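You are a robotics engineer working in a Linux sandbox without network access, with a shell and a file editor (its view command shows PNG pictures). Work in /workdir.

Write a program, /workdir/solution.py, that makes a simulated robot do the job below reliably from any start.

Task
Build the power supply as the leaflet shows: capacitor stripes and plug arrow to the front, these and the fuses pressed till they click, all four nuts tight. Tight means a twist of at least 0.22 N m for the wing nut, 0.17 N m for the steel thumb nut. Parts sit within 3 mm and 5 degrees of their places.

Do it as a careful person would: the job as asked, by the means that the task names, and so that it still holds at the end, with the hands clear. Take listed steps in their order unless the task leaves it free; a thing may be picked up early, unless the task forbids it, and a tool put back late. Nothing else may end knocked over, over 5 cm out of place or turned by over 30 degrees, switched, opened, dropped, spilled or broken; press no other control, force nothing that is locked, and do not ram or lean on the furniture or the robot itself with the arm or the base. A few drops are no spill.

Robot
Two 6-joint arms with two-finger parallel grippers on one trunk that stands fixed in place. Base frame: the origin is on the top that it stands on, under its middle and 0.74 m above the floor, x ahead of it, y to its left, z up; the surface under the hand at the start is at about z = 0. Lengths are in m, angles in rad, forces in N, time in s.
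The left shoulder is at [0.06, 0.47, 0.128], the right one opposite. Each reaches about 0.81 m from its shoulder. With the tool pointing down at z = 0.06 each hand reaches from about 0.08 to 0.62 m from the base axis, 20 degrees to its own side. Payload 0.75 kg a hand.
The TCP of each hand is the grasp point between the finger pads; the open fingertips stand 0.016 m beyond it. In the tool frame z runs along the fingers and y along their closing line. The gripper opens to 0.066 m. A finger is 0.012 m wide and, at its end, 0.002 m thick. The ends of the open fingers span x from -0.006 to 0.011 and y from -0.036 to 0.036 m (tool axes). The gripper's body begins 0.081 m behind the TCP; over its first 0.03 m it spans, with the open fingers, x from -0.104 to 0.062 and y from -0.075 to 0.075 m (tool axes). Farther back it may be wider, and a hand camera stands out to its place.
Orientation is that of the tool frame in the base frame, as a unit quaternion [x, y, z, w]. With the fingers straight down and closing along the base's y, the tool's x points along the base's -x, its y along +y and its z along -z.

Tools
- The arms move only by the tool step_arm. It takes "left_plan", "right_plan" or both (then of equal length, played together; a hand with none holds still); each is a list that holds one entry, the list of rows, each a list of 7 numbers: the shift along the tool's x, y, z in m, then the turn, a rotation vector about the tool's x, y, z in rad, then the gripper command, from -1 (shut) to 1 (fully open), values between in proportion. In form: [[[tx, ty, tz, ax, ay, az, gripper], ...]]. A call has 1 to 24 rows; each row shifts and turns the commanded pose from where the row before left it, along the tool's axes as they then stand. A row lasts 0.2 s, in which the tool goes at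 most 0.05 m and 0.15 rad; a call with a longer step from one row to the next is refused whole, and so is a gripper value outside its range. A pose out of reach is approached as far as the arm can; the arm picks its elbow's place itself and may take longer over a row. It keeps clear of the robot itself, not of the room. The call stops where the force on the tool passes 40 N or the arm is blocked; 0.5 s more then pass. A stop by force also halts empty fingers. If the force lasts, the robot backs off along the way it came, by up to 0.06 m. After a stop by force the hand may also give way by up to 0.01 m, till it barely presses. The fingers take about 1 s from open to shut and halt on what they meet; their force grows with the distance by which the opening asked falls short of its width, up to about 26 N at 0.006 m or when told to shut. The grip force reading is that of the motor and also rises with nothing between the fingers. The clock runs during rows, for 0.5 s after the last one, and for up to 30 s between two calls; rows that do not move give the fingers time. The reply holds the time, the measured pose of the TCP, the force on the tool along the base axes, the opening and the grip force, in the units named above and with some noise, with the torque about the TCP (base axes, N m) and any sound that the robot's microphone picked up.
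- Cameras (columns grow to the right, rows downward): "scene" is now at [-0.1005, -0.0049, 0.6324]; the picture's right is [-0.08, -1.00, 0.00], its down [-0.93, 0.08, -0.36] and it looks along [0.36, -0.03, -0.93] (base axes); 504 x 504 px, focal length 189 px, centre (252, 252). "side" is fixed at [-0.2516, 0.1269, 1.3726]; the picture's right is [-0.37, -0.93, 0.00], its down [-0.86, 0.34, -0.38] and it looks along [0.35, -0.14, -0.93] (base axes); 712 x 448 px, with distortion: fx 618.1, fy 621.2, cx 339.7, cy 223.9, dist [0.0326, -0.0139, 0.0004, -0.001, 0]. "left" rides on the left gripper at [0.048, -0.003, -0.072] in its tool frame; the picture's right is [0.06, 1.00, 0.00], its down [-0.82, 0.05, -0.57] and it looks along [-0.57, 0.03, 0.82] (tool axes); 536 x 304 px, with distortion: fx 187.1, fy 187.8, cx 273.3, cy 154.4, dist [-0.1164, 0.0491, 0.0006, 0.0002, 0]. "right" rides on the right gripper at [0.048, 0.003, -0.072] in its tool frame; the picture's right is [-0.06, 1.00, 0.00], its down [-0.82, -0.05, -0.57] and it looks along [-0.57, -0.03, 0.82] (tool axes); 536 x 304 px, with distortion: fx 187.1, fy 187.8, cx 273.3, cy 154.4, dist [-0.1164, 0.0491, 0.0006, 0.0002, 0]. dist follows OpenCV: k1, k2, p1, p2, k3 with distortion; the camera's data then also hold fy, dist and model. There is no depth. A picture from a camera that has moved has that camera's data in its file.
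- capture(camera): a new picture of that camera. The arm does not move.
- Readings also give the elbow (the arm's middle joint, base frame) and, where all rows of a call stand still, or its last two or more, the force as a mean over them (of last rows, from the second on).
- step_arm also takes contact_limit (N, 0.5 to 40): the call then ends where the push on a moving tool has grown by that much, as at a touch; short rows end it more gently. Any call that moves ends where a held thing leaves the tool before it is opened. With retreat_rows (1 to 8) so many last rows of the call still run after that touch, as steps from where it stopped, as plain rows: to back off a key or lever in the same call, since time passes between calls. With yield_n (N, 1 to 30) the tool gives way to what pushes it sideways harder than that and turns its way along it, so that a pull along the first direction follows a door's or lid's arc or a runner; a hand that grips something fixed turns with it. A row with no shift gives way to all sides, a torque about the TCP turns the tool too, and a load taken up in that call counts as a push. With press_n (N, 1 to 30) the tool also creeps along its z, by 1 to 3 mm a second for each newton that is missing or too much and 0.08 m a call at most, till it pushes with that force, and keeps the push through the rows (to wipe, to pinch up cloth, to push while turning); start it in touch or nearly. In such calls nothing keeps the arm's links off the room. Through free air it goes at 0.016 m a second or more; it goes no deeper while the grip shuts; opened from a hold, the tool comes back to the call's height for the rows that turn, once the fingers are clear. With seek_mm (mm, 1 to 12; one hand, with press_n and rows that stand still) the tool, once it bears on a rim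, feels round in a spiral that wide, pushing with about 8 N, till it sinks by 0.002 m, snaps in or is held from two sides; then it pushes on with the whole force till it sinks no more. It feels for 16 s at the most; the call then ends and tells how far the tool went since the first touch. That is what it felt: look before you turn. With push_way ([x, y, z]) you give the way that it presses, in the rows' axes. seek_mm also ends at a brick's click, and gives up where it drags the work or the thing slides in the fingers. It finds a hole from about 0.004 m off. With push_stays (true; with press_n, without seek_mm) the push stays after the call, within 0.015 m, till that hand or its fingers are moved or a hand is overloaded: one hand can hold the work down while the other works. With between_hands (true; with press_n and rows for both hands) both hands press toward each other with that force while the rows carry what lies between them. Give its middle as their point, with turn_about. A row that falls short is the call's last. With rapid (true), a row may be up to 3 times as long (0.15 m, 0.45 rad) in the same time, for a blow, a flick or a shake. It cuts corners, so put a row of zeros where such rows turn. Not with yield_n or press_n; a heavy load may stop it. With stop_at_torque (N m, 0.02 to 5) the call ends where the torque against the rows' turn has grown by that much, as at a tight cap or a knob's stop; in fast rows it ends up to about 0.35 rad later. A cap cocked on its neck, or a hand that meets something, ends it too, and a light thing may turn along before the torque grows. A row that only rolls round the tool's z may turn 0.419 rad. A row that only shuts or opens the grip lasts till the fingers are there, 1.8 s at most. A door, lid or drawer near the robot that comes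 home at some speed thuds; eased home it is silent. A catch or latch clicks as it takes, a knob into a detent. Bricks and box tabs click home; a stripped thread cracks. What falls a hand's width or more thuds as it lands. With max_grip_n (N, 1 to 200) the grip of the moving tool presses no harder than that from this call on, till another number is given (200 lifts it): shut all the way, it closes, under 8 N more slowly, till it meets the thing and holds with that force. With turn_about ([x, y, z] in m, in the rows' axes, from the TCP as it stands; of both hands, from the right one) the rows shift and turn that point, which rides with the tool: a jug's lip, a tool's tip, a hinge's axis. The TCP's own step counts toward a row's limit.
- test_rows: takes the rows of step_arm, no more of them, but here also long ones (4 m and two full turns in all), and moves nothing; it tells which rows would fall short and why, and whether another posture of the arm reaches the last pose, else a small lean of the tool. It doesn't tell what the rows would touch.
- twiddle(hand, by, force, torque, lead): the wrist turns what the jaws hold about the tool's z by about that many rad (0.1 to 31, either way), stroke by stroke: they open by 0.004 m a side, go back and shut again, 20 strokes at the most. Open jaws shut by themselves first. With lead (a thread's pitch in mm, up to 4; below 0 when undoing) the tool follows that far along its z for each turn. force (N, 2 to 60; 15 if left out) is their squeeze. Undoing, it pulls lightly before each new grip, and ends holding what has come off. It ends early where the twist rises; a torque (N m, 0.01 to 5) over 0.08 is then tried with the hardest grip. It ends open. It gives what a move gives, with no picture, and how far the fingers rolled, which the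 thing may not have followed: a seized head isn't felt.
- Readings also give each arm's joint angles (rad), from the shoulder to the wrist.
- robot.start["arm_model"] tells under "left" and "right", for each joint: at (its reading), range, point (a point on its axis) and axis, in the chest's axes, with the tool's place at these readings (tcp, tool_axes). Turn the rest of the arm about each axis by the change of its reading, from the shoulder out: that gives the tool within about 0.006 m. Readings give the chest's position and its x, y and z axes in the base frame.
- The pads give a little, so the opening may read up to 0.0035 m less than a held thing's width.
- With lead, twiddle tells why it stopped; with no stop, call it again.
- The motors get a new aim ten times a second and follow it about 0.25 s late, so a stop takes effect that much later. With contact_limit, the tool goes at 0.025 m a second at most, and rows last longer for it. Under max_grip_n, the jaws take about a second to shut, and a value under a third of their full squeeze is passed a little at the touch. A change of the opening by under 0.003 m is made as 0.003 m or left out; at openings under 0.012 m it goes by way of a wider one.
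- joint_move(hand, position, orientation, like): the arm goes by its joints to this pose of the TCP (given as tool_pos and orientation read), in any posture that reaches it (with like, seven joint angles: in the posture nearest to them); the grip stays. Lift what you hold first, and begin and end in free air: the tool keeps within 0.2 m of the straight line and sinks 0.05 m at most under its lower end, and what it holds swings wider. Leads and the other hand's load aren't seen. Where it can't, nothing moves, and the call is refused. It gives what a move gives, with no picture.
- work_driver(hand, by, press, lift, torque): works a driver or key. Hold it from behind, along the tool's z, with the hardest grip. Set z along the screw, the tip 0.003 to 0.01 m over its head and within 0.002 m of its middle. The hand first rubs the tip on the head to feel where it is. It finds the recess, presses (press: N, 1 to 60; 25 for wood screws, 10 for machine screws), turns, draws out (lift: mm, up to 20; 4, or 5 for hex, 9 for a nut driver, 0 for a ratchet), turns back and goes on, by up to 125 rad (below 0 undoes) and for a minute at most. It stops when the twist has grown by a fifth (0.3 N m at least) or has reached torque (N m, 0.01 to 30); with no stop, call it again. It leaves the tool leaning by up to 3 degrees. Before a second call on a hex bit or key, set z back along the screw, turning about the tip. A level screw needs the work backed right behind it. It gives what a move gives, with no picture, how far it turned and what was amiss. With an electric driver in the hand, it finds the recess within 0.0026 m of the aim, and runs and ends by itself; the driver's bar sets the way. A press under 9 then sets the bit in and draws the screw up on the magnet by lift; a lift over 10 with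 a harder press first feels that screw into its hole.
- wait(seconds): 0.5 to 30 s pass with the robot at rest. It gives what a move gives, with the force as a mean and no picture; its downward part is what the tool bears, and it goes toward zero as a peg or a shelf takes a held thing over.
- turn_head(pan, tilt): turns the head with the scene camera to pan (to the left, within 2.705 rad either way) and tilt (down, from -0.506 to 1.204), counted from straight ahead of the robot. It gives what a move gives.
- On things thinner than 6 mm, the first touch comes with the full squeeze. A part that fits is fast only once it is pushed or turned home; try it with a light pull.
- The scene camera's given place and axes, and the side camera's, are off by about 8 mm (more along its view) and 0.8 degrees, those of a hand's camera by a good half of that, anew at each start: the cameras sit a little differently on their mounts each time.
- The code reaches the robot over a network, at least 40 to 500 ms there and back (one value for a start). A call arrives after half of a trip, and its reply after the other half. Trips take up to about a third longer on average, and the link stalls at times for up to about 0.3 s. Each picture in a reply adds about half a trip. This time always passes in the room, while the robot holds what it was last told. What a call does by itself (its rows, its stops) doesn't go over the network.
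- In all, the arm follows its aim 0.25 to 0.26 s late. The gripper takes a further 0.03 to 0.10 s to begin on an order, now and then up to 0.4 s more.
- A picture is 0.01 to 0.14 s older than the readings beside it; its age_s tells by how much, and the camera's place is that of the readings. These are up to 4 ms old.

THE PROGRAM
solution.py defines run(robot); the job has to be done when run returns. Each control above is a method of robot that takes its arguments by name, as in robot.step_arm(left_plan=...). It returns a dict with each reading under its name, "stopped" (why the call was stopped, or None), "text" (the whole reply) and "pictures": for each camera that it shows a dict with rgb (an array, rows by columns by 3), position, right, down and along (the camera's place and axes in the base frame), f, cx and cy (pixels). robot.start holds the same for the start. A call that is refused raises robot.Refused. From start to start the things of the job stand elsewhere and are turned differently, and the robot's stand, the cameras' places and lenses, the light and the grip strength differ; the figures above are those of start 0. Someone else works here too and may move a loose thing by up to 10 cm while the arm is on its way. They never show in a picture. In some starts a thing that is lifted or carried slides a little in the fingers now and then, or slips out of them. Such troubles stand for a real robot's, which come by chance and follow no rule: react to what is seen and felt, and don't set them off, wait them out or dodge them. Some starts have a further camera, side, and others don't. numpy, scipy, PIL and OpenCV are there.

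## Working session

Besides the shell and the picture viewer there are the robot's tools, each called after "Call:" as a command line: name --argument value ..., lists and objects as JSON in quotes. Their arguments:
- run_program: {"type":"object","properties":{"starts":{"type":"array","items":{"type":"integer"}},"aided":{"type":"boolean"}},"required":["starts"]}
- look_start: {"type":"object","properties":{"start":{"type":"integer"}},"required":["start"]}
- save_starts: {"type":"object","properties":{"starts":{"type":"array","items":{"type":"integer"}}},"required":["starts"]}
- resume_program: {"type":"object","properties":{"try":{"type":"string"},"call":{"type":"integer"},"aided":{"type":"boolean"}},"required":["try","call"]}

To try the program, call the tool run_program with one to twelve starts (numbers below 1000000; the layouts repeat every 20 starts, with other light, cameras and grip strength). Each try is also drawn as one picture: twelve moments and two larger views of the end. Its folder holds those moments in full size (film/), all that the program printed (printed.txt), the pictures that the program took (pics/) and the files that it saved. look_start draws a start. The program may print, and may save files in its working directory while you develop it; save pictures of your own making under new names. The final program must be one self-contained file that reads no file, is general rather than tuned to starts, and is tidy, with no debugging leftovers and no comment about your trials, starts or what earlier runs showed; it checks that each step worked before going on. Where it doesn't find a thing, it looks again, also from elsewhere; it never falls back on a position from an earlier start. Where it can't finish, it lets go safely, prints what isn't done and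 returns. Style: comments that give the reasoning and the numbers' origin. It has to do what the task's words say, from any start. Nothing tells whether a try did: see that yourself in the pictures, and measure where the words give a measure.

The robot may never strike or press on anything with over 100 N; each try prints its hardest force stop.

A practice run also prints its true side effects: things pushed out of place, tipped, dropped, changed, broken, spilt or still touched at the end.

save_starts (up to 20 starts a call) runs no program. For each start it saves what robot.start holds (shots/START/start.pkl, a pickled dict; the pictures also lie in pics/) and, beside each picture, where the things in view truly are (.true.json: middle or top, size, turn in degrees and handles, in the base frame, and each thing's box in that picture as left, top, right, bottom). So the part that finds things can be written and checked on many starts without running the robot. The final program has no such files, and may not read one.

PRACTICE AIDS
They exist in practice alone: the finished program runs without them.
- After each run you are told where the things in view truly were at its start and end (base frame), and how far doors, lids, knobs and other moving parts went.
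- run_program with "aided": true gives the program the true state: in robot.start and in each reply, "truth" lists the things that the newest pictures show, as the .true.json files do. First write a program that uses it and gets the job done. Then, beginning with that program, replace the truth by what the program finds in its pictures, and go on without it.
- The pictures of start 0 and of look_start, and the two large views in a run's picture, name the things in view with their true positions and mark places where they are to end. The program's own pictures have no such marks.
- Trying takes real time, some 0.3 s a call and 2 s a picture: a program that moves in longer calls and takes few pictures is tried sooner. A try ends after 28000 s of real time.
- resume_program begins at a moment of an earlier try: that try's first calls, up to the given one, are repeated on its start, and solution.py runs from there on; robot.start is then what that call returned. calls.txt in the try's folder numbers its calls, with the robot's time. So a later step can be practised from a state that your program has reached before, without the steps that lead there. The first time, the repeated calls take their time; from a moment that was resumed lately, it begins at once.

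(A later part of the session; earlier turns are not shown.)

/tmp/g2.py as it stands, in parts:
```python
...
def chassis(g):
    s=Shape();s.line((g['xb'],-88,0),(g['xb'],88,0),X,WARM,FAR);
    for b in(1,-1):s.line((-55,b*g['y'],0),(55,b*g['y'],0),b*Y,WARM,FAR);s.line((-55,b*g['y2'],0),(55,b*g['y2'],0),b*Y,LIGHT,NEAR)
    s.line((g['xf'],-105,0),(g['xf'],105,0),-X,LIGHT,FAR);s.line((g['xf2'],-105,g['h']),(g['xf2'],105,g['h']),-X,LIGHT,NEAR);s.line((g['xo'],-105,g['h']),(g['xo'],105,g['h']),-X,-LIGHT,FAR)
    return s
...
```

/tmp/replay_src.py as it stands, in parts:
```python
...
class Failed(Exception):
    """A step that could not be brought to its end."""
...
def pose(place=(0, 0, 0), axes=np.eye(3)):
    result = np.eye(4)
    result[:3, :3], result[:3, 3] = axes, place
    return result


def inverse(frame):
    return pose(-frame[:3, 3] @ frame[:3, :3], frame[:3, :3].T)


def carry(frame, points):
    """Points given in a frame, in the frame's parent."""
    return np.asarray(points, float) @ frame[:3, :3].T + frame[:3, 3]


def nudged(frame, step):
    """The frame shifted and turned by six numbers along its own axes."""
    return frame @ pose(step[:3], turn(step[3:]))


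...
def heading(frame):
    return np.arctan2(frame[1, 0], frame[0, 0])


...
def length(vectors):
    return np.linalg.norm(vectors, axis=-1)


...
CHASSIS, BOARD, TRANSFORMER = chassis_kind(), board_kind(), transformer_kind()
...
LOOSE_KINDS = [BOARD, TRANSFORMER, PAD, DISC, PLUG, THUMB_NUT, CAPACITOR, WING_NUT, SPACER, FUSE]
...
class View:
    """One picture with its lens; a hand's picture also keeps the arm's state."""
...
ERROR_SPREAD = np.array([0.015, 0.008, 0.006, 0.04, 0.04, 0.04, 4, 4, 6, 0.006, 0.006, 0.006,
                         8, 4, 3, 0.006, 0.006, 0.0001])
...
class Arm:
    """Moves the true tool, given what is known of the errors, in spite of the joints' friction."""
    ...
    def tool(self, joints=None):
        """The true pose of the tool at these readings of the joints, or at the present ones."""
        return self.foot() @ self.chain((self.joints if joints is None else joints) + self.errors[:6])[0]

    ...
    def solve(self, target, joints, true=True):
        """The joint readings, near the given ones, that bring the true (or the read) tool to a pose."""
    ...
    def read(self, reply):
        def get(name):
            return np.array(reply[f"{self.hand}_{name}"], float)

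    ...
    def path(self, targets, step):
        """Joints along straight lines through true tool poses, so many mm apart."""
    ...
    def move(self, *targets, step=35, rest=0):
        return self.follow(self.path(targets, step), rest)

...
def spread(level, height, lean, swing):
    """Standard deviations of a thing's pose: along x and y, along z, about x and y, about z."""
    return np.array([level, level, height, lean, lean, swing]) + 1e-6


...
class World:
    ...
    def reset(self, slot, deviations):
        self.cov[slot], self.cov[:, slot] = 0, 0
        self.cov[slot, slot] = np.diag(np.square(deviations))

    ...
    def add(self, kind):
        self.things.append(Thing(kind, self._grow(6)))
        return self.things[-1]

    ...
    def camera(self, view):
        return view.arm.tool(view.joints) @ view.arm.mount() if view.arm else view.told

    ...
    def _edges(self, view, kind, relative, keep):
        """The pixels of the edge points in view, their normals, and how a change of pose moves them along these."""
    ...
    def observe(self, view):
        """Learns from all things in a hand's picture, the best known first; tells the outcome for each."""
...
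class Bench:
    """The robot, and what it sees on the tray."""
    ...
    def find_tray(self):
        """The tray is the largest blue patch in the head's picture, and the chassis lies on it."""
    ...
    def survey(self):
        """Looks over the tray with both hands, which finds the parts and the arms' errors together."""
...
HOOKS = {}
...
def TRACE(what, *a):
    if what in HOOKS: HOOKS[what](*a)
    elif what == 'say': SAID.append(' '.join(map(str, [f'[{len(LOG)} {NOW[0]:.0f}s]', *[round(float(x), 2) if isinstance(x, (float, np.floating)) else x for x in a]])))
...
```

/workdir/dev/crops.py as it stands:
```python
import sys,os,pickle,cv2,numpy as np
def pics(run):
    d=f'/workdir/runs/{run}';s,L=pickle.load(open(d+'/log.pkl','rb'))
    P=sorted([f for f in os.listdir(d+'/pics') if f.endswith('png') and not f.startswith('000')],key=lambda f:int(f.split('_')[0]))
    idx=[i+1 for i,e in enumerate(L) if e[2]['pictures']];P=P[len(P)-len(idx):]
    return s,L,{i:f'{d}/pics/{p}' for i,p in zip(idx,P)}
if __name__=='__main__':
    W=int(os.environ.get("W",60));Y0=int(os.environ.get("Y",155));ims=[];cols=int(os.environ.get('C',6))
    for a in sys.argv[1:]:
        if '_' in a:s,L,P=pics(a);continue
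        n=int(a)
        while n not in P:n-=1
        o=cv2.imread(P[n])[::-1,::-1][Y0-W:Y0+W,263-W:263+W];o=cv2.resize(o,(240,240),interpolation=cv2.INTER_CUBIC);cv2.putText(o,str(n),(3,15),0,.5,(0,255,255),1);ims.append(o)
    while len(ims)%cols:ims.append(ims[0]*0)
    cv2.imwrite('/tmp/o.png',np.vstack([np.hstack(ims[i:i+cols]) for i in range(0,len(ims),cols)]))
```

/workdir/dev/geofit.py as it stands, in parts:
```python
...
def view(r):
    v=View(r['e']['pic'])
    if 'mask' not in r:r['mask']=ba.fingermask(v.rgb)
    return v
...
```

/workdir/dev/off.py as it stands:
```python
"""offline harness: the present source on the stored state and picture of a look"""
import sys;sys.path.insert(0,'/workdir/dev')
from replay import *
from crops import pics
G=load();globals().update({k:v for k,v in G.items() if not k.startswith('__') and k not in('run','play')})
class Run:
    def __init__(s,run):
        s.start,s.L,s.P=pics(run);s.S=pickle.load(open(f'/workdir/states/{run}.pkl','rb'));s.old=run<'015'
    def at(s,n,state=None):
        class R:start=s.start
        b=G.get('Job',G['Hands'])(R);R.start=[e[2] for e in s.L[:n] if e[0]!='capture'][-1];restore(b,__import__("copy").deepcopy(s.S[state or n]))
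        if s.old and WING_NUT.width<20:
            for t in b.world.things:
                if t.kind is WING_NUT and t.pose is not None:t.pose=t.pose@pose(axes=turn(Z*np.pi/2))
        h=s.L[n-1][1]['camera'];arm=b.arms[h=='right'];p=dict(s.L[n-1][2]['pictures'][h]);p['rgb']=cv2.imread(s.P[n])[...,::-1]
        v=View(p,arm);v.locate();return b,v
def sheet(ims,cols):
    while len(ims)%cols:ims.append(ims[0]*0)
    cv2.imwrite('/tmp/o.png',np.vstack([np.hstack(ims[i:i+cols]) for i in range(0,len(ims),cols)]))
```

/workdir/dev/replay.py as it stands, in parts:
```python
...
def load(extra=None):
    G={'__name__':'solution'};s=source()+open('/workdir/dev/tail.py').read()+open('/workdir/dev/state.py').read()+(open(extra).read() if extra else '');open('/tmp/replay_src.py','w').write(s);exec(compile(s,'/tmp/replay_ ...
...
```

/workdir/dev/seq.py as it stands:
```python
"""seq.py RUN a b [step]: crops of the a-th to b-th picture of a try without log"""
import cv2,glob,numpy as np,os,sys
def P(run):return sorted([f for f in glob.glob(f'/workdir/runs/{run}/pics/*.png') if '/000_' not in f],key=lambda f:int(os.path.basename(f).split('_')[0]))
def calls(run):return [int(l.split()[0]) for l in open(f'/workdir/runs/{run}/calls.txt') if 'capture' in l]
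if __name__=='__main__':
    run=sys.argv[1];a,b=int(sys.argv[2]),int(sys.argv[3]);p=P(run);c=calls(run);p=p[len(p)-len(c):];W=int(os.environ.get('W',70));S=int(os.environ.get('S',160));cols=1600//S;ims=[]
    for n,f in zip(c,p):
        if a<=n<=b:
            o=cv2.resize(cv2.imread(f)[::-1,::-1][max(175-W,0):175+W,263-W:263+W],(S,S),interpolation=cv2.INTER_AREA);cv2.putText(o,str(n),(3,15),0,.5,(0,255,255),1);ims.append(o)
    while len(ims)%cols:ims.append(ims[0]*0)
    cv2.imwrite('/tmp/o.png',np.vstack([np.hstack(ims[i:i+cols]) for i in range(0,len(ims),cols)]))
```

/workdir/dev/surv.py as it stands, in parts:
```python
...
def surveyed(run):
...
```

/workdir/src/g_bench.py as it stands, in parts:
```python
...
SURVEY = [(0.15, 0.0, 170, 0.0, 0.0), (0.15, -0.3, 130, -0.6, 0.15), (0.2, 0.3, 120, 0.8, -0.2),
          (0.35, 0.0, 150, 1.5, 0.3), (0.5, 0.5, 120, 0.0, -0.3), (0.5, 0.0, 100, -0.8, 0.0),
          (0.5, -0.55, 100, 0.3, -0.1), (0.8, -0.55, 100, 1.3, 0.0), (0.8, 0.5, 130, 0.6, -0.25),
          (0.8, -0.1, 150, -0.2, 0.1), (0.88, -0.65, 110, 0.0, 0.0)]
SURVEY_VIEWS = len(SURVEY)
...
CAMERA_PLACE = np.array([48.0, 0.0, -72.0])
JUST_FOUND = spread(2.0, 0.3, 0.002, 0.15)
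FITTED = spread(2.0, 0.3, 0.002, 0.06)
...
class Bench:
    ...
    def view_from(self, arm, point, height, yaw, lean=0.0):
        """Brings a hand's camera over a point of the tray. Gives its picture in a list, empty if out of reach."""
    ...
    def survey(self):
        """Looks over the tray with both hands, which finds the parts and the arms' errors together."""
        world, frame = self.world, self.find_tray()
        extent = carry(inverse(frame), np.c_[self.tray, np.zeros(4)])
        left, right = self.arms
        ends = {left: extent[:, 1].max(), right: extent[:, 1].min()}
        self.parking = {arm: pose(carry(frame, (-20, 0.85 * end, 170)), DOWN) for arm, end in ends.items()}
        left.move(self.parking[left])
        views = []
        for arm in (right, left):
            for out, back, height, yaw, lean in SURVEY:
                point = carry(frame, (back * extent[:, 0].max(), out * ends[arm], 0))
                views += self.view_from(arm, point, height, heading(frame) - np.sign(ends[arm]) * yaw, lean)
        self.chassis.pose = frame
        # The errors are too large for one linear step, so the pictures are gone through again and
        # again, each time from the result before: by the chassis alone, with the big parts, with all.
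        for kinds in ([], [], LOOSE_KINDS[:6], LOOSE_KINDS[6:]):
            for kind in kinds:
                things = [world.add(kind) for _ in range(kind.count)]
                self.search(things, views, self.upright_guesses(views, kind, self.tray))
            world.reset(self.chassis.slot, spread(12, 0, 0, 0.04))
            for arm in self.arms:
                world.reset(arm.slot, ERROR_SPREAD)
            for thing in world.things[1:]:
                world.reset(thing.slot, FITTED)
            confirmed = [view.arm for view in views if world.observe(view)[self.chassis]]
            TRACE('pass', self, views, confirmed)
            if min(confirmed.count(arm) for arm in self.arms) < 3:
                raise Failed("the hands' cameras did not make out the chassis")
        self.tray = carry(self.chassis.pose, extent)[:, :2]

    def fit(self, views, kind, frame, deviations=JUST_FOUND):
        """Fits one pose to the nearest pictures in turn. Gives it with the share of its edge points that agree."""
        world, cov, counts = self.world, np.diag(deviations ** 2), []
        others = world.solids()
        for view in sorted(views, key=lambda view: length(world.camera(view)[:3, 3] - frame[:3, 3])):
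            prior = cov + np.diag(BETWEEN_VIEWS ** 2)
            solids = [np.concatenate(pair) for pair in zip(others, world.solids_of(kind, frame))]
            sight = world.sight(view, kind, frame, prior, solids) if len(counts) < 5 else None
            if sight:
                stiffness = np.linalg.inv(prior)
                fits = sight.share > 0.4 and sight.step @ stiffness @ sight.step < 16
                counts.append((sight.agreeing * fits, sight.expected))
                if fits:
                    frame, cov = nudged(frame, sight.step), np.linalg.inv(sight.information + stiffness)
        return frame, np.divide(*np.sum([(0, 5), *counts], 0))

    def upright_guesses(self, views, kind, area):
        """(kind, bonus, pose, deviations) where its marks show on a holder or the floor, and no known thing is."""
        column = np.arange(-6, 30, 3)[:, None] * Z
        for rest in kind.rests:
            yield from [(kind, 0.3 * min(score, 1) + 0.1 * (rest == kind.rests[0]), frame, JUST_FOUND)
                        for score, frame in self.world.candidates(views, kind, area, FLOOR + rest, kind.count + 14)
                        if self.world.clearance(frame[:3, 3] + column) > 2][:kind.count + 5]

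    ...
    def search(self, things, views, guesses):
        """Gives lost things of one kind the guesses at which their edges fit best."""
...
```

View /tmp/o.png

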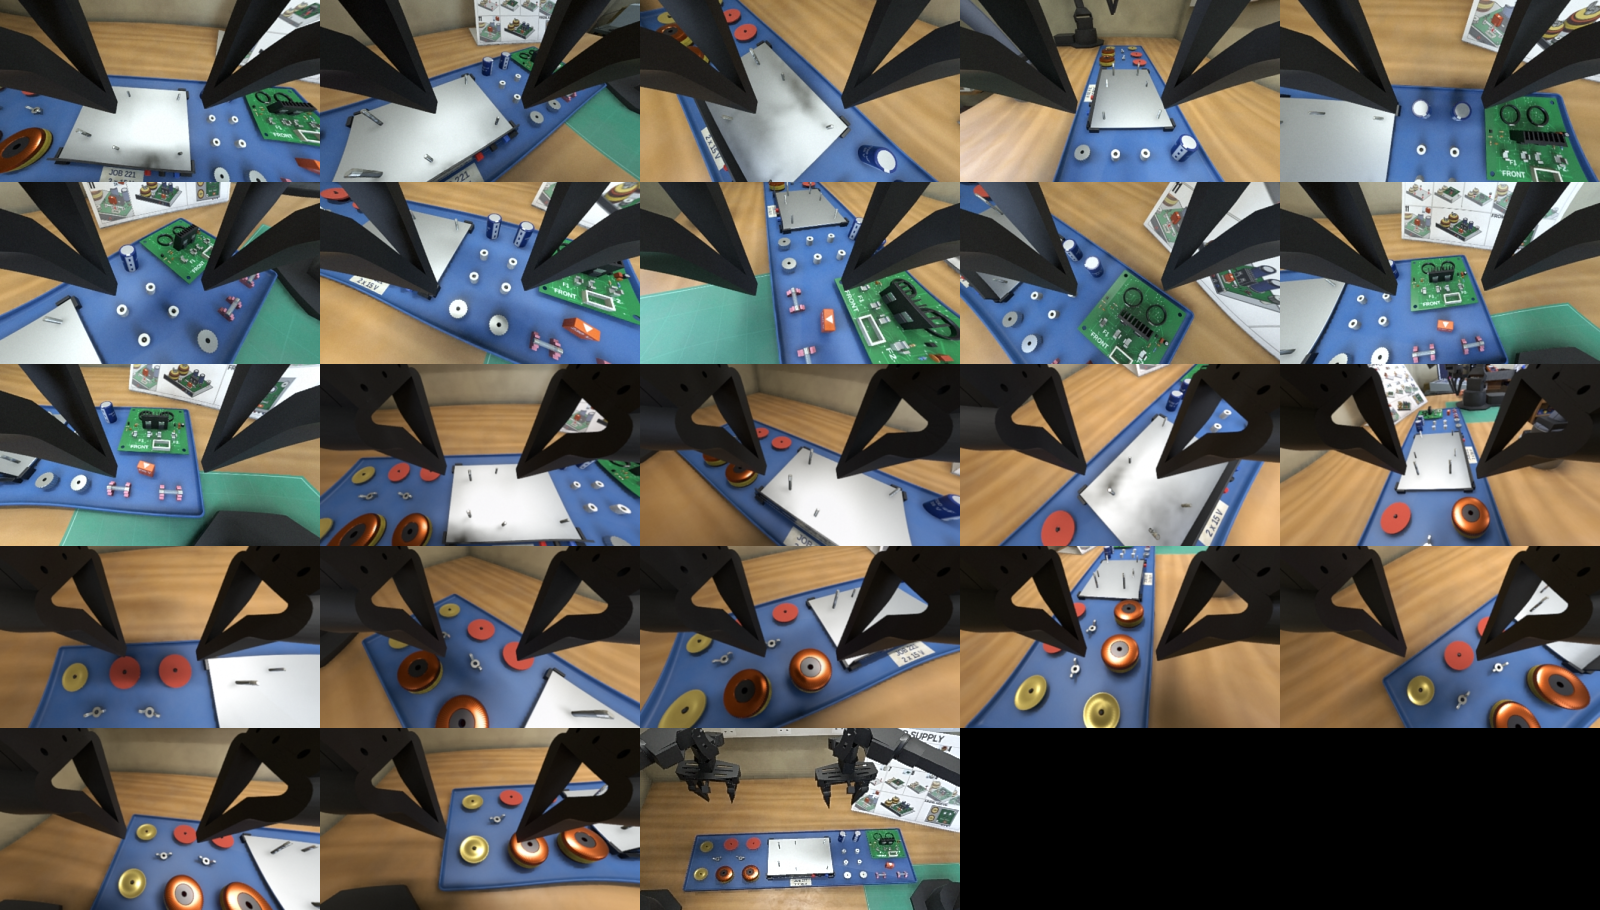

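Call:
save_starts --starts '[151]'

```text
shots/151: start.pkl, pics/000_scene.true.json, pics/000_right.true.json, pics/000_left.true.json, pics/000_side.true.json
```

```bash
cd /workdir && export OMP_NUM_THREADS=1 OPENBLAS_NUM_THREADS=1 && cat > dev/surv2.py <<'E'
"""surv2.py RUN...: the survey on the pictures of a try without log (needs shots/START/start.pkl)"""
import sys,os,time,json,glob;sys.path.insert(0,'/workdir/dev')
from surv import *
def surveyed2(run):
    s=pickle.load(open(f'/workdir/shots/{run.split("start")[1]}/start.pkl','rb'))
    F={h:[f for f in sorted(glob.glob(f'/workdir/runs/{run}/pics/0[0-6]?_{h}.png')) if '/000_' not in f][:11] for h in('left','right')}
    class R:
        start=s
        def capture(camera):
            f=F[camera].pop(0);p=json.load(open(f[:-3]+'json'));p['rgb']=cv2.imread(f)[...,::-1];a=b.arms[camera=='right']
            a.told=View(p).told@inverse(M[camera]);a.joints=a.solve(a.told,a.joints,true=False);return {'pictures':{camera:p}}
    def follow(a,path,rest=0):a.joints=np.array(path[-1]);return True
    Arm.follow=follow
    b=Bench(R);M={a.hand:inverse(a.told)@View(s['pictures'][a.hand]).told for a in b.arms}
    try:b.survey()
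    except Failed as e:print('FAILED',e)
    return b
if __name__=='__main__':
    def show(b,views,conf):print(' pass',[conf.count(a) for a in b.arms],b.chassis.pose[:3,3],[(a.errors[:6]*57.3).round(1) for a in b.arms])
    HOOKS['pass']=show
    if os.environ.get('V'):HOOKS['sight']=lambda w,v,t,g,pr:t.kind is CHASSIS and print('  ',v.arm.hand,g and (g.agreeing,g.expected,g.step[:3],g.step[3:]*57.3,round(g.step@np.linalg.inv(pr)@g.step)))
    for run in sys.argv[1:]:
        b=surveyed2(run)
        for a in b.arms:print(a.hand,a.told_mount[:3,3],a.told_mount[:3,2],a.errors[:6]*57.3,a.errors[6:9],a.errors[9:12]*57.3,a.errors[12:15])
E
V=1 python3 dev/surv2.py 044_start151
```

```text
   right (np.int64(207), 218, array([27.83, -8.2 , 13.06]), array([ 0.71, -1.04, -7.32]), 8)
   right (np.int64(177), 193, array([-0.43,  5.18,  0.17]), array([ 0.38, -0.56,  0.15]), 7)
   right (np.int64(155), 174, array([ 0.77,  6.94, -0.74]), array([-0.5 ,  0.25,  0.04]), 23)
   right (np.int64(204), 251, array([ 8.17, -8.71,  1.86]), array([ 0.6 ,  2.23, -0.11]), 40)
   right (np.int64(24), 92, array([4.27, 4.71, 0.16]), array([-0.46,  0.14,  0.07]), 19)
   right (np.int64(24), 44, array([9.96, 3.58, 0.47]), array([-0.31,  0.23, -0.17]), 22)
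   right (np.int64(51), 69, array([ 2.97, -2.66,  0.7 ]), array([ 0.05, -0.22, -0.08]), 28)
   right (np.int64(65), 85, array([ 1.82, -0.26,  0.59]), array([ 0.18, -0.28, -0.01]), 5)
   right (np.int64(18), 20, array([ 1.72,  0.89, -0.37]), array([-0.03, -0.15, -0.07]), 9)
   right (np.int64(54), 55, array([2.06, 0.59, 2.96]), array([ 0.14, -0.13, -0.09]), 25)
   right None
   left (np.int64(224), 228, array([36.23,  2.45, -3.32]), array([-1.33,  5.03,  4.42]), 32)
   left (np.int64(78), 174, array([29.88,  5.94,  3.69]), array([-1.54,  2.54,  4.17]), 15)
   left (np.int64(173), 191, array([36.87, -2.02,  4.2 ]), array([-1.56,  4.84,  4.34]), 30)
   left (np.int64(211), 248, array([-1.18,  2.87, -2.11]), array([ 0.07,  0.98, -0.25]), 5)
   left (np.int64(57), 96, array([ 3.28, -1.  , -0.4 ]), array([ 0.07, -0.05, -0.11]), 5)
   left (np.int64(58), 58, array([ 4.17, -7.4 ,  0.37]), array([0.14, 0.06, 0.  ]), 21)
   left (np.int64(85), 89, array([1.33, 0.99, 0.33]), array([ 0.08, -0.19,  0.04]), 9)
   left (np.int64(138), 146, array([ 0.9,  0.6, -1.7]), array([-0.03, -0.05,  0.09]), 8)
   left (np.int64(14), 14, array([-0.24, -1.72,  3.13]), array([-0.26,  0.14,  0.07]), 13)
   left (np.int64(89), 94, array([ 0.54,  0.84, -1.67]), array([0.17, 0.15, 0.11]), 7)
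   left None
 pass [8, 8] [234.04 -10.98  14.  ] [array([ 2. , -0.5,  1. , -5.1, -2.3, -2.2]), array([-0.1,  0.2,  0.2,  1.3, -0. , -7.3])]
   right (np.int64(203), 214, array([-0.54,  0.07,  0.06]), array([0.19, 0.08, 0.06]), 0)
   right (np.int64(175), 187, array([ 0.64,  0.19, -0.29]), array([-0.12, -0.09,  0.05]), 0)
   right (np.int64(154), 173, array([-0.36,  0.45, -0.18]), array([-0.31,  0.23, -0.07]), 2)
   right (np.int64(199), 243, array([ 0.68, -3.1 ,  1.7 ]), array([-0.04, -0.09, -0.19]), 3)
   right (np.int64(75), 77, array([ 0.05, -0.74, -0.75]), array([-0.07, -0.01,  0.06]), 2)
   right (np.int64(45), 45, array([ 0.28, -0.01, -0.05]), array([-0.06, -0.  , -0.01]), 0)
   right (np.int64(80), 83, array([ 0.05, -0.24, -0.13]), array([ 0.01, -0.06,  0.02]), 1)
   right (np.int64(70), 82, array([-0.28,  0.04, -0.3 ]), array([ 0.02, -0.17,  0.03]), 2)
   right (np.int64(33), 36, array([ 0.02, -0.23, -0.35]), array([-0.03,  0.  ,  0.01]), 0)
   right (np.int64(66), 69, array([ 0.29, -0.2 , -0.28]), array([-0.02, -0.04, -0.01]), 1)
   right (np.int64(15), 15, array([ 0.31, -0.26, -0.5 ]), array([ 0.  , -0.03, -0.01]), 2)
   left (np.int64(224), 228, array([0.74, 2.79, 2.92]), array([-0.27,  0.21, -0.33]), 1)
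   left (np.int64(169), 182, array([ 0.71, -0.13,  0.94]), array([-0.29, -0.05, -0.11]), 1)
   left (np.int64(176), 193, array([ 0.07, -1.89,  0.53]), array([0.11, 0.01, 0.01]), 4)
   left (np.int64(217), 245, array([ 0.39,  2.94, -0.36]), array([0.  , 0.05, 0.15]), 3)
   left (np.int64(90), 93, array([-1.84,  0.62, -0.66]), array([ 0.03,  0.18, -0.03]), 4)
   left (np.int64(58), 58, array([-0.29,  0.38, -0.32]), array([ 0.03,  0.06, -0.01]), 1)
   left (np.int64(88), 92, array([ 0.13,  0.54, -0.23]), array([ 0.04, -0.07, -0.02]), 2)
   left (np.int64(138), 146, array([ 0.35,  0.53, -0.72]), array([-0.03, -0.13,  0.04]), 3)
   left (np.int64(15), 15, array([-0.29,  0.32, -0.35]), array([ 0.03,  0.01, -0.03]), 1)
   left (np.int64(90), 95, array([ 0.14,  0.44, -0.61]), array([0.06, 0.01, 0.05]), 2)
   left None
 pass [10, 11] [235.09 -15.05  14.  ] [array([ 1.7,  0. , -0. , -4.8, -2. , -2.7]), array([-0.5,  0.1,  0.1,  1.2,  0.4, -7.5])]
   right (np.int64(207), 218, array([-0.14, -0.  , -0.05]), array([ 0.17, -0.01,  0.04]), 0)
   right (np.int64(178), 191, array([-0.  ,  0.35, -0.08]), array([-0.06, -0.22,  0.02]), 1)
   right (np.int64(158), 177, array([-0.85,  0.36,  0.12]), array([ 0.01,  0.18, -0.04]), 1)
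   right (np.int64(200), 244, array([0.07, 0.49, 0.79]), array([-0.02, -0.13, -0.07]), 1)
   right (np.int64(75), 79, array([-0.25, -0.76, -0.74]), array([-0.06, -0.01,  0.05]), 2)
   right (np.int64(45), 45, array([-0.21,  0.05, -0.16]), array([-0.05,  0.04,  0.  ]), 0)
   right (np.int64(81), 82, array([ 0.05, -0.12,  0.02]), array([ 0.01, -0.07,  0.03]), 0)
   right (np.int64(76), 83, array([-0.4 ,  0.16,  0.09]), array([ 0.03, -0.14,  0.04]), 1)
   right (np.int64(33), 36, array([-0.17, -0.1 ,  0.01]), array([0.01, 0.05, 0.02]), 0)
   right (np.int64(67), 69, array([ 0.23, -0.22, -0.2 ]), array([-0.01, -0.02, -0.01]), 1)
   right (np.int64(15), 15, array([ 0.14, -0.24, -0.34]), array([-0.  , -0.02, -0.01]), 1)
   left (np.int64(225), 229, array([-0.09, -0.17,  0.22]), array([-0.13, -0.02, -0.06]), 0)
   left (np.int64(171), 184, array([-0.1 , -0.3 ,  0.24]), array([-0.06, -0.08, -0.02]), 0)
   left (np.int64(176), 193, array([-0.45, -0.28,  0.28]), array([-0.11,  0.05,  0.03]), 1)
   left (np.int64(216), 244, array([0.4 , 0.48, 0.82]), array([ 0.02, -0.07,  0.1 ]), 1)
   left (np.int64(89), 93, array([-0.31,  0.32, -0.33]), array([ 0.03,  0.06, -0.01]), 0)
   left (np.int64(58), 58, array([-0.17,  0.08, -0.14]), array([ 0.03,  0.03, -0.01]), 0)
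   left (np.int64(87), 91, array([0.1 , 0.12, 0.  ]), array([ 0.03, -0.06, -0.03]), 0)
   left (np.int64(139), 147, array([ 0.35,  0.43, -0.39]), array([-0.02, -0.08,  0.05]), 2)
   left (np.int64(15), 15, array([-0.19,  0.24, -0.28]), array([ 0.03,  0.  , -0.02]), 1)
   left (np.int64(89), 95, array([ 0.07,  0.46, -0.52]), array([0.06, 0.02, 0.04]), 2)
   left None
 pass [10, 11] [235.26 -14.96  14.  ] [array([ 1.6,  0.1, -0.3, -4.8, -1.8, -2.8]), array([-0.6,  0.4,  0.1,  1.1,  0.5, -7.4])]
   right (np.int64(208), 219, array([ 0.04, -0.09, -0.03]), array([ 0.15, -0.05,  0.01]), 0)
   right (np.int64(178), 191, array([ 0.  ,  0.45, -0.12]), array([-0.1 , -0.24,  0.02]), 1)
   right (np.int64(158), 177, array([-0.87,  0.53,  0.04]), array([ 0.03,  0.17, -0.03]), 1)
   right (np.int64(199), 243, array([0.16, 0.36, 0.73]), array([ 0.  , -0.06, -0.06]), 1)
   right (np.int64(75), 78, array([-0.19, -0.66, -0.68]), array([-0.06,  0.01,  0.06]), 2)
   right (np.int64(45), 45, array([-0.06,  0.07, -0.07]), array([-0.04,  0.03, -0.  ]), 0)
   right (np.int64(79), 81, array([ 0.07, -0.19, -0.03]), array([-0.01, -0.07,  0.02]), 1)
   right (np.int64(74), 83, array([-0.27,  0.09,  0.04]), array([ 0.03, -0.11,  0.03]), 1)
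   right (np.int64(33), 36, array([-0.17, -0.08,  0.01]), array([0.01, 0.05, 0.02]), 0)
   right (np.int64(68), 69, array([ 0.27, -0.24, -0.22]), array([-0.02, -0.  , -0.02]), 1)
   right (np.int64(15), 15, array([ 0.18, -0.27, -0.35]), array([-0.  , -0.02, -0.01]), 1)
   left (np.int64(225), 229, array([-0.15,  0.  ,  0.23]), array([-0.08, -0.07, -0.01]), 0)
   left (np.int64(171), 184, array([-0.01, -0.44, -0.07]), array([-0.04, -0.03,  0.03]), 0)
   left (np.int64(175), 192, array([-0.58, -0.56,  0.11]), array([-0.15,  0.05,  0.  ]), 1)
   left (np.int64(215), 244, array([0.22, 0.28, 0.89]), array([ 0.02, -0.1 ,  0.09]), 1)
   left (np.int64(89), 93, array([-0.05,  0.24, -0.31]), array([ 0.04,  0.05, -0.02]), 0)
   left (np.int64(58), 58, array([-0.19,  0.02, -0.1 ]), array([ 0.03,  0.03, -0.02]), 0)
   left (np.int64(88), 91, array([0.06, 0.04, 0.02]), array([ 0.02, -0.05, -0.03]), 0)
   left (np.int64(139), 147, array([ 0.29,  0.41, -0.4 ]), array([-0.02, -0.08,  0.05]), 2)
   left (np.int64(15), 15, array([-0.23,  0.19, -0.16]), array([ 0.02,  0.02, -0.01]), 0)
   left (np.int64(89), 95, array([ 0.03,  0.46, -0.54]), array([0.06, 0.03, 0.04]), 2)
   left None
 pass [10, 11] [235.25 -14.95  14.  ] [array([ 1.6,  0.1, -0.3, -4.8, -1.8, -2.8]), array([-0.5,  0.4,  0.1,  1.1,  0.5, -7.4])]
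left [ 47.09  -3.35 -72.28] [-0.57  0.04  0.82] [ 1.62  0.09 -0.25 -4.79 -1.81 -2.78] [ 1.24  3.36 -5.48] [-0.48  0.17  0.  ] [-35.67  -3.87   0.08]
right [ 47.02   2.45 -71.17] [-0.57 -0.03  0.82] [-0.54  0.42  0.07  1.1   0.52 -7.41] [-5.28  2.96 11.87] [ 0.35 -0.   -0.33] [-30.11  -0.14   0.7 ]
```

```bash
cd /workdir && export OMP_NUM_THREADS=1 OPENBLAS_NUM_THREADS=1 && cat > /tmp/hd.py <<'E'
import sys,json,glob;sys.path.insert(0,'/workdir/dev')
from off import *
s=pickle.load(open('/workdir/shots/151/start.pkl','rb'));seen={}
for f in sorted(glob.glob('/workdir/runs/*/pics/000_scene.png')):
    n=int(f.split('start')[1].split('/')[0])
    if n in seen or len(open(f.replace('pics/000_scene.png','calls.txt')).readlines())<40 or f.split('/')[3][:3] in('025','026','027','028') or '032'<=f.split('/')[3][:3]<='039':continue
    p=json.load(open(f[:-3]+'json'));p['rgb']=cv2.imread(f)[...,::-1];s['pictures']['scene']=p
    class R:start=s
    b=Bench(R)
    try:F=b.find_tray()
    except Exception as e:print(n,e);continue
    seen[n]=[*(F[:2,3]-(266,-15)),heading(F)*57.3,*np.ptp(carry(inverse(F),np.c_[b.tray,np.zeros(4)]),0)[:2]]
a=np.array(list(seen.values()));print(len(a),a.mean(0),a.std(0),a.min(0),a.max(0));print(seen[151])
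E
python3 /tmp/hd.py; W=80 S=100 python3 dev/seq.py 044_start147 430 730
```

```text
72 [ -0.62   0.38  -0.23 232.19 779.45] [10.31  7.61  0.99 11.3  11.64] [-24.   -19.    -3.27 213.   750.  ] [ 27.4   19.38   3.27 266.52 804.08]
[np.float64(-24.0), np.float64(5.0), np.float64(0.0), np.float64(212.99993896484375), np.float64(749.9998779296875)]
```

View /tmp/o.png

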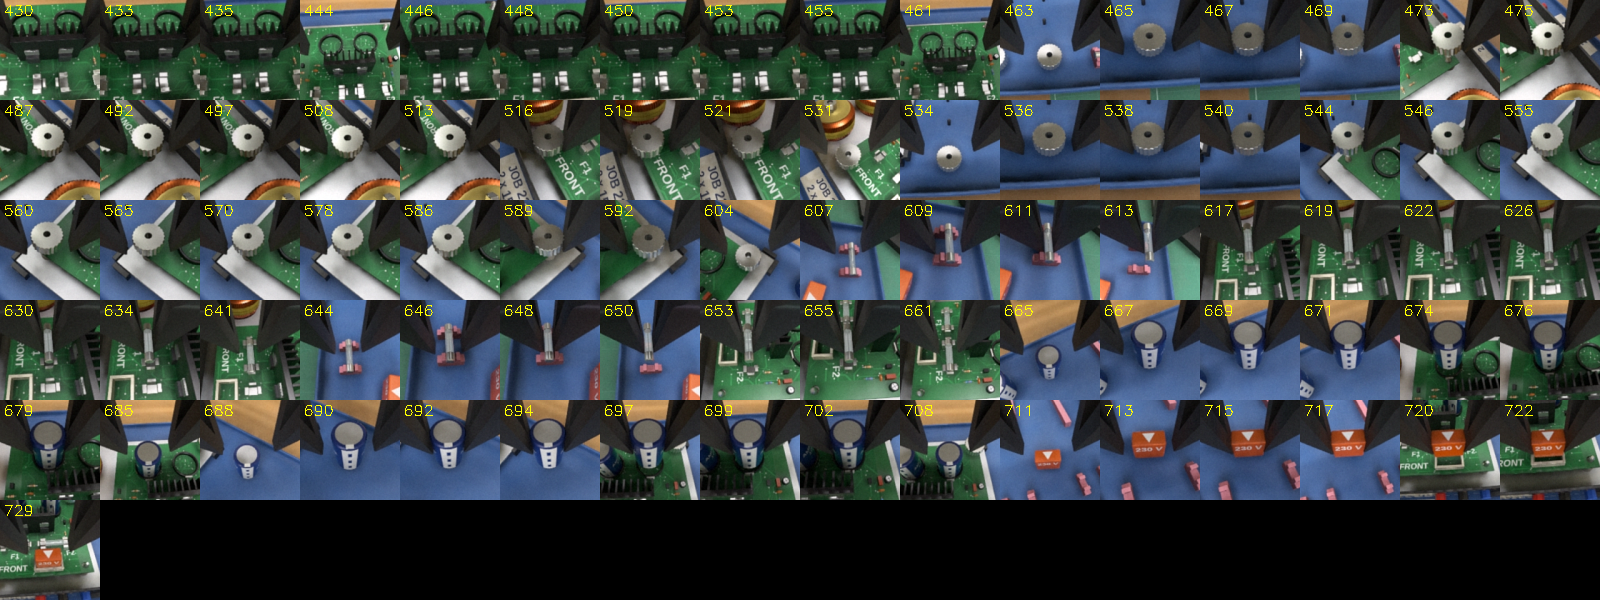

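```bash
cd /workdir && sed -n 428,462p runs/044_start147/calls.txt | cut -c1-200 | tr '\n' ';'; python3 - <<'E'
import sys;sys.path.insert(0,'dev')
import seq,cv2,numpy as np,json
run='044_start147';p=seq.P(run);c=seq.calls(run);p=p[len(p)-len(c):];ims=[]
for n,f in zip(c,p):
    if n in (430,435,444,448,455,461):
        j=json.load(open(f[:-3]+'json'));print(n,j['position'],j['along'])
        ims.append(cv2.resize(cv2.imread(f)[::-1,::-1][60:304,100:430],None,fx=1.6,fy=1.6,interpolation=cv2.INTER_CUBIC))
cv2.imwrite('/tmp/o.png',np.vstack([np.hstack(ims[:3]),np.hstack(ims[3:])]))
E
grep -l "passed its limit" runs/*/said.txt runs/*/printed.txt | head -20; grep -h -B3 "passed its limit" runs/0[12]*/said.txt | cut -c1-170 | head -40
```

```text
428 745.8 s capture;429 748.5 s step_arm;430 748.8 s capture;431 750.6 s step_arm;432 754.4 s step_arm;433 754.7 s capture;434 757.0 s step_arm;435 757.3 s capture;436 759.0 s step_arm;437 760.5 s step_arm;438 761.9 s step_arm;439 763.4 s step_arm;440 764.3 s step_arm;441 766.5 s step_arm;442 768.7 s step_arm;443 770.0 s step_arm;444 770.4 s capture;445 773.2 s step_arm;446 773.6 s capture;447 776.1 s step_arm;448 776.5 s capture;449 779.1 s step_arm;450 779.4 s capture;451 780.6 s step_arm;452 781.7 s step_arm;453 782.1 s capture;454 784.6 s step_arm;455 784.9 s capture;456 786.6 s step_arm;457 788.0 s step_arm;458 789.4 s step_arm;459 790.8 s step_arm;460 793.5 s step_arm;461 793.8 s capture;462 797.5 s step_arm;430 [0.2596, -0.3209, 0.1371] [0.5995, -0.0629, -0.7979]
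435 [0.215, -0.0411, 0.1404] [0.591, -0.0471, -0.8053]
444 [0.2134, -0.0399, 0.166] [0.5993, -0.0457, -0.7993]
448 [0.2127, -0.0405, 0.127] [0.5965, -0.0406, -0.8016]
455 [0.2127, -0.0403, 0.1413] [0.595, -0.0475, -0.8023]
461 [0.2136, -0.0396, 0.1637] [0.5955, -0.0422, -0.8022]
runs/020_start62/said.txt
runs/021_start73/said.txt
runs/026_start3/said.txt
runs/027_start3/said.txt
runs/029_start91/said.txt
runs/006_start1/printed.txt
runs/006_start3/printed.txt
runs/006_start4/printed.txt
runs/027_start3/printed.txt
runs/029_start91/printed.txt
runs/044_start147/printed.txt
[295 506s]   height wing nut 0.0 0.1 0.1
[295 506s] MISHAP the wing nut did not catch its thread
[296 509s] free hand 12.6
[299 517s]    >> stopped in row 19 (left hand): the force on the tool passed its limit at 44 N (the readings are from after the stop); the commanded pose is now the measu
--
[638 935s]   bear 30 [-0.29 -0.62  3.83] [ 0. -0. 30.]
[644 943s]   bear 22 [0.28 0.34 3.66] [ 1.  1. 21.]
[645 944s]   bear 29 [0.29 0.43 3.57] [ 1.  2. 25.]
[646 945s]    >> stopped in row 4 (right hand): the force on the tool passed its limit at 43 N (the readings are from after the stop); the commanded pose is now the measu
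--
[321 527s]   approach 1 [-0.77  0.64 -9.43]
[323 529s]   approach 2 [-0.91  1.04 -9.24]
[325 531s]   approach 3 [-1.1   1.5  -9.21]
[326 533s]    >> stopped in row 3 (right hand): the force on the tool passed its limit at 43 N (the readings are from after the stop); the commanded pose is now the measu
[326 533s] MISHAP the hand was stopped in row 3 (right hand): the force on the tool passed its limit at 43 N (the readings are from after the stop); the commanded pose is
--
[591 1055s]   grip 0.0 [0. 0. 0.] -3.02 1.9
[593 1057s]   confirm True 0.49
[593 1057s]   approach 0 [ -0.45  -0.07 -35.76]
[594 1060s]    >> stopped in row 8 (right hand): the force on the tool passed its limit at 43 N (the readings are from after the stop); the commanded pose is now the meas
[594 1060s] MISHAP the hand was stopped in row 8 (right hand): the force on the tool passed its limit at 43 N (the readings are from after the stop); the commanded pose i
--
[596 1064s]   grip 0.0 [0. 0. 0.] -3.03 1.9
[598 1065s]   confirm True 0.49
[598 1065s]   approach 0 [ -0.42   1.26 -35.38]
[599 1069s]    >> stopped in row 8 (right hand): the force on the tool passed its limit at 44 N (the readings are from after the stop); the commanded pose is now the meas
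[599 1069s] MISHAP the hand was stopped in row 8 (right hand): the force on the tool passed its limit at 44 N (the readings are from after the stop); the commanded pose i
--
[601 1073s]   grip 0.0 [0. 0. 0.] -3.04 1.9
[603 1074s]   confirm True 0.49
[603 1074s]   approach 0 [ -0.44  -0.4  -36.07]
[604 1078s]    >> stopped in row 9 (right hand): the force on the tool passed its limit at 42 N (the readings are from after the stop); the commanded pose is now the meas
[604 1078s] MISHAP the hand was stopped in row 9 (right hand): the force on the tool passed its limit at 42 N (the readings are from after the stop); the commanded pose i
--
[301 537s]   approach 0 [0.13 1.39 1.92]
[303 541s]   stroke 29.5 True [ 1.19  0.34 17.65] 0.03 12.4 12.4 [ 0. -2.  0.]
[304 544s]   approach 0 [-0.22  1.16  2.53]
[305 545s]    >> stopped in row 3 (left hand): the force on the tool passed its limit at 40 N (the readings are from after the stop); the commanded pose is now the measur
[305 545s] MISHAP the hand was stopped in row 3 (left hand): the force on the tool passed its limit at 40 N (the readings are from after the stop); the commanded pose is 
```

View /tmp/o.png

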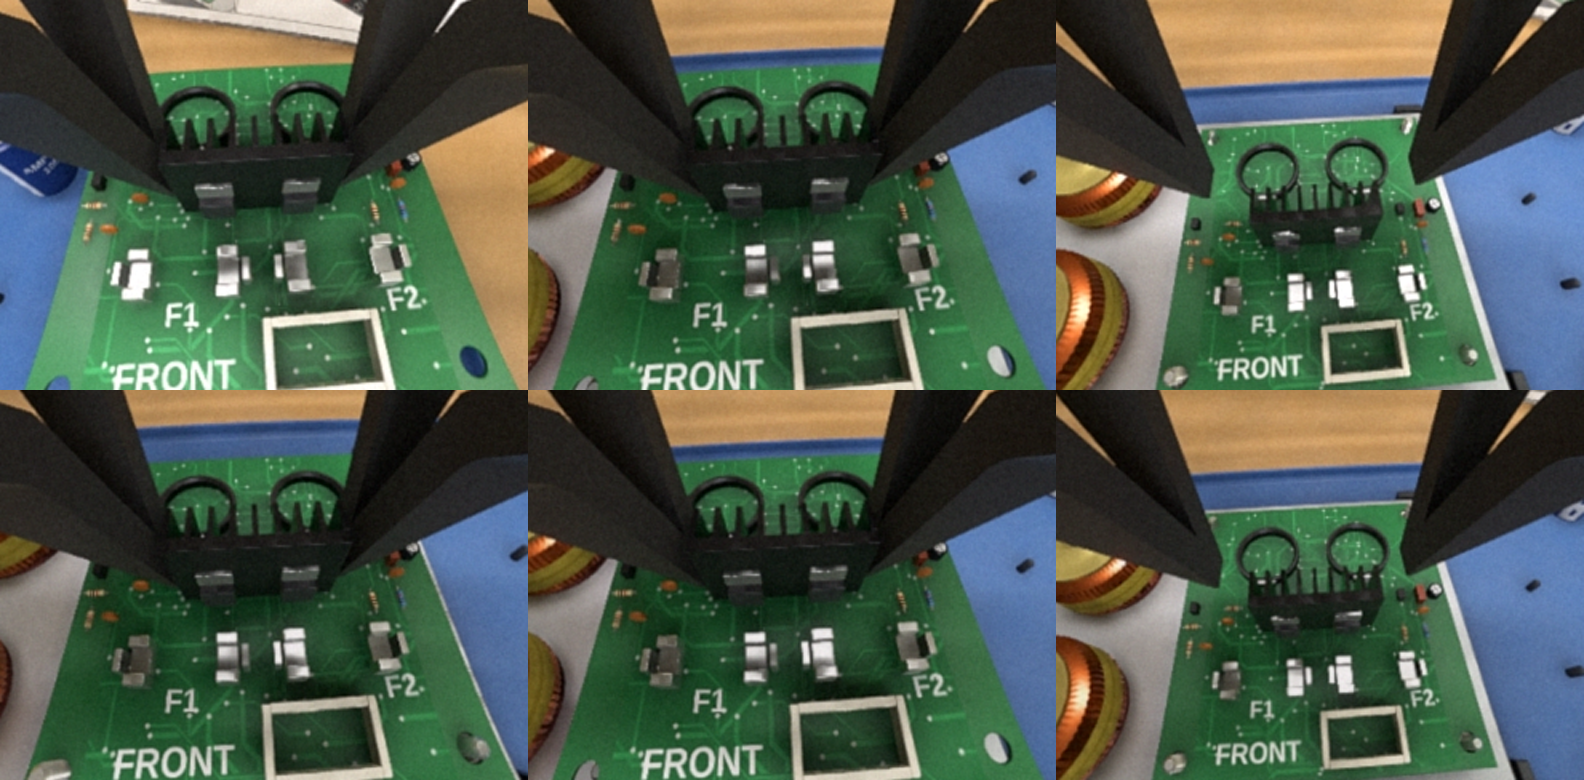

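```bash
cd /workdir && export OMP_NUM_THREADS=1 OPENBLAS_NUM_THREADS=1 && python3 - <<'E'
import re
s=open('src/g_bench.py').read()
a=s.index("        left.move(self.parking[left])\n");b=s.index("    def fit(self, views")
s=s[:a]+'''        left.move(self.parking[left])
        for higher in (0, 25):
            views = []
            for arm in (right, left):
                for out, back, height, yaw, lean in SURVEY:
                    point = carry(frame, (back * extent[:, 0].max(), out * ends[arm], 0))
                    yaw = heading(frame) - np.sign(ends[arm]) * yaw
                    views += self.view_from(arm, point, height + higher, yaw, lean)
            if self.calibrate(views, frame):
                break
        else:
            raise Failed("the hands' cameras did not make out the chassis")
        for kinds in (LOOSE_KINDS[:6], LOOSE_KINDS[6:]):  # the big parts refine the errors for the small ones
            for kind in kinds:
                things = [world.add(kind) for _ in range(kind.count)]
                self.search(things, views, self.upright_guesses(views, kind, self.tray))
            self.adjust(views)
        self.tray = carry(self.chassis.pose, extent)[:, :2]

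    def calibrate(self, views, frame):
        """Learns the arms' errors from the chassis, which is about at this pose. Tells whether that worked.

        The errors are too large for one linear step, so a first pass with wide doubts is followed by
        another. An arm that has gone astray begins again, with other widths and so with other guesses.
        """
        astray = self.arms
        for width in (1.5, 2.0, 1.0, 2.5):
            if len(astray) == len(self.arms):
                self.chassis.pose = frame
            self.adjust(views, width)
            astray = self.adjust(views)
            if not astray:
                return True
            for arm in astray:
                arm.errors[:] = 0
        return False

    def adjust(self, views, width=1.0):
        """Goes through all pictures from the result before, with the first doubts times a width.

        Gives the arms that have gone astray: the chassis should fit nearly all of an arm's pictures.
        """
        world = self.world
        world.reset(self.chassis.slot, width * FROM_THE_HEAD)
        for arm in self.arms:
            world.reset(arm.slot, width * ERROR_SPREAD)
        for thing in world.things[1:]:
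            world.reset(thing.slot, FITTED)
        confirmed = [view.arm for view in views if world.observe(view)[self.chassis]]
        TRACE('pass', self, views, confirmed)
        return [arm for arm in self.arms if confirmed.count(arm) < 0.6 * SURVEY_VIEWS]

'''+s[b:]
s=s.replace("JUST_FOUND = spread(2.0","FROM_THE_HEAD = spread(15, 0, 0, 0.04)  # its camera is off by 8 mm and 0.8 degrees, at a distance of 0.7 m\nJUST_FOUND = spread(2.0")
open('src/g_bench.py','w').write(s)
E
cat > dev/calib.py <<'E'
"""calib.py: the calibration from spoiled first guesses"""
import sys,time;sys.path.insert(0,'/workdir/dev')
from surv2 import *
class Got(Exception):pass
cal=Bench.calibrate
def grab(b,views,frame):raise Got(b,views,frame)
rng=np.random.default_rng(int(sys.argv[1]))
for run in sys.argv[2:]:
    Bench.calibrate=grab
    try:(surveyed if run<'030' else surveyed2)(run)
    except Got as g:b,views,frame=g.args
    P=[];HOOKS['pass']=lambda b,v,c:P.append('%d/%d'%tuple(c.count(a) for a in b.arms));ref=None;print(run,end=' ')
    for k in range(4):
        P.clear();t0=time.time()
        for a in b.arms:a.errors[:]=rng.normal(size=18)*ERROR_SPREAD*1.3*(k>0)
        ok=cal(b,views,nudged(frame,rng.normal(size=6)*spread(20,0,0,.03)*(k>0)));b.adjust(views)
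        T=np.array([(inverse(b.chassis.pose)@v.arm.tool(v.joints))[:3,3] for v in views])
        if ref is None:ref=T
        print('|',*P,'' if ok else 'FAIL','%.1fmm'%length(T-ref).max(),end=' ')
    print(flush=True)
E
time timeout 560 python3 dev/calib.py 0 044_start151 029_start{87..96}
```

```text
044_start151 | 3/11 11/11 10/11  0.0mm | 5/7 10/11 10/11  0.4mm | 10/4 10/11 10/11  0.4mm | 10/5 10/11 10/11  0.8mm 
029_start87 | 11/11 11/11 11/11  0.0mm | 11/3 11/5 11/11 11/11 11/11  0.1mm | 11/11 11/11 11/11  0.2mm | 11/9 11/11 11/11  0.6mm 
029_start88 | 11/9 11/9 11/9  0.0mm | 10/9 11/9 11/9  0.1mm | 3/8 11/9 11/9  0.3mm | 10/9 11/9 11/9  0.3mm 
029_start89 | 11/11 11/10 11/11  0.0mm | 11/11 11/11 11/10  1.5mm | 11/10 11/11 11/11  0.3mm | 11/10 11/11 11/11  1.3mm 
029_start90 | 11/11 11/11 11/11  0.0mm | 11/11 11/11 11/11  0.5mm | 11/11 11/11 11/11  0.7mm | 11/11 11/11 11/11  0.1mm 
029_start91 | 10/11 10/11 10/11  0.0mm | 10/6 10/11 10/11  0.2mm | 9/6 9/10 10/11  0.6mm | 10/11 10/11 10/11  0.4mm 
029_start92 | 11/11 11/11 11/11  0.0mm | 11/11 11/11 11/11  0.5mm | 10/11 11/11 11/11  0.1mm | 11/11 11/11 11/11  0.1mm 
029_start93 | 11/11 11/11 11/11  0.0mm | 9/11 11/11 11/11  1.0mm | 9/11 11/11 11/11  0.3mm | 11/11 11/11 11/11  0.3mm 
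029_start94 | 11/11 11/11 11/11  0.0mm | 11/11 11/11 11/11  0.2mm | 11/11 11/11 11/11  0.2mm | 11/11 11/11 11/11  0.1mm 
029_start95 | 6/11 6/11 4/11 6/11 6/11 6/11 4/11 7/11 6/11  0.0mm | 6/11 6/11 3/11 3/11 3/11 6/11 3/11 3/11 6/11 FAIL 3.3mm | 6/11 6/11 6/11 6/11 4/11 6/11 3/11 3/11 1/11 FAIL 72.5mm | 3/11 6/11 6/11 6/11 4/11 6/11 3/11 3/11 1/11 FAIL 26.7mm 
029_start96 | 11/10 11/10 11/10  0.0mm | 11/10 11/10 11/10  0.6mm | 11/10 11/10 11/10  0.3mm | 9/10 11/10 11/10  0.5mm 
real	1m19.613s
user	1m19.282s
sys	0m0.308s
```

```bash
cd /workdir && export OMP_NUM_THREADS=1 OPENBLAS_NUM_THREADS=1 && cat > /tmp/c95.py <<'E'
import sys,time;sys.path.insert(0,'/workdir/dev')
from surv2 import *
class Got(Exception):pass
def grab(b,views,frame):raise Got(b,views,frame)
Bench.calibrate=grab
try:surveyed('029_start95')
except Got as g:b,views,frame=g.args
b.chassis.pose=frame;b.adjust(views,1.5);b.adjust(views)
HOOKS['sight']=lambda w,v,t,g,pr:v.arm.hand=='left' and print('  ',v.arm.hand,g and (int(g.agreeing),g.expected,g.step[:3],round(g.step@np.linalg.inv(pr)@g.step)))
b.adjust(views);a=b.arms[0];print(a.errors[:6]*57.3,a.errors[6:9],a.errors[9:12]*57.3,a.errors[12:15])
ims=[]
for v in views[11:]:
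    im=np.ascontiguousarray(v.rgb[...,::-1].astype(np.uint8));rel=inverse(b.world.camera(v))@b.chassis.pose
    for p in b.world._edges(v,CHASSIS,rel,np.ones(len(CHASSIS.edges),bool))[1]:cv2.circle(im,tuple(np.round(p).astype(int)),1,(0,0,255),-1)
    ims.append(cv2.resize(im[::-1,::-1],(400,227),interpolation=cv2.INTER_AREA))
sheet(ims,4)
E
python3 /tmp/c95.py; for r in runs/03[01]_* runs/04[04]_*; do [ -d $r/pics ] && echo -n "${r##*start} "; done
```

```text
   left (134, 157, array([-0.13,  0.14, -0.04]), 0)
   left (130, 139, array([ 0.77, -0.16,  0.08]), 0)
   left (116, 123, array([ 0.59, -0.85, -0.26]), 1)
   left (220, 243, array([-0.21, -0.35,  0.98]), 3)
   left None
   left None
   left (31, 33, array([-0.57,  0.15,  0.1 ]), 1)
   left (116, 122, array([ 0.33,  0.34, -0.21]), 1)
   left None
   left None
   left None
[ 0.36 -0.05  0.48 -5.4   3.29  5.36] [-2.    2.1   1.15] [ 0.06  0.05 -0.1 ] [-3.27 -0.8   3.02]
100 101 102 103 104 105 106 107 108 109 110 99 111 112 113 114 115 116 117 118 119 120 121 122 123 124 125 126 127 128 129 130 131 132 133 139 140 141 142 143 144 145 146 147 148 149 150 151 
```

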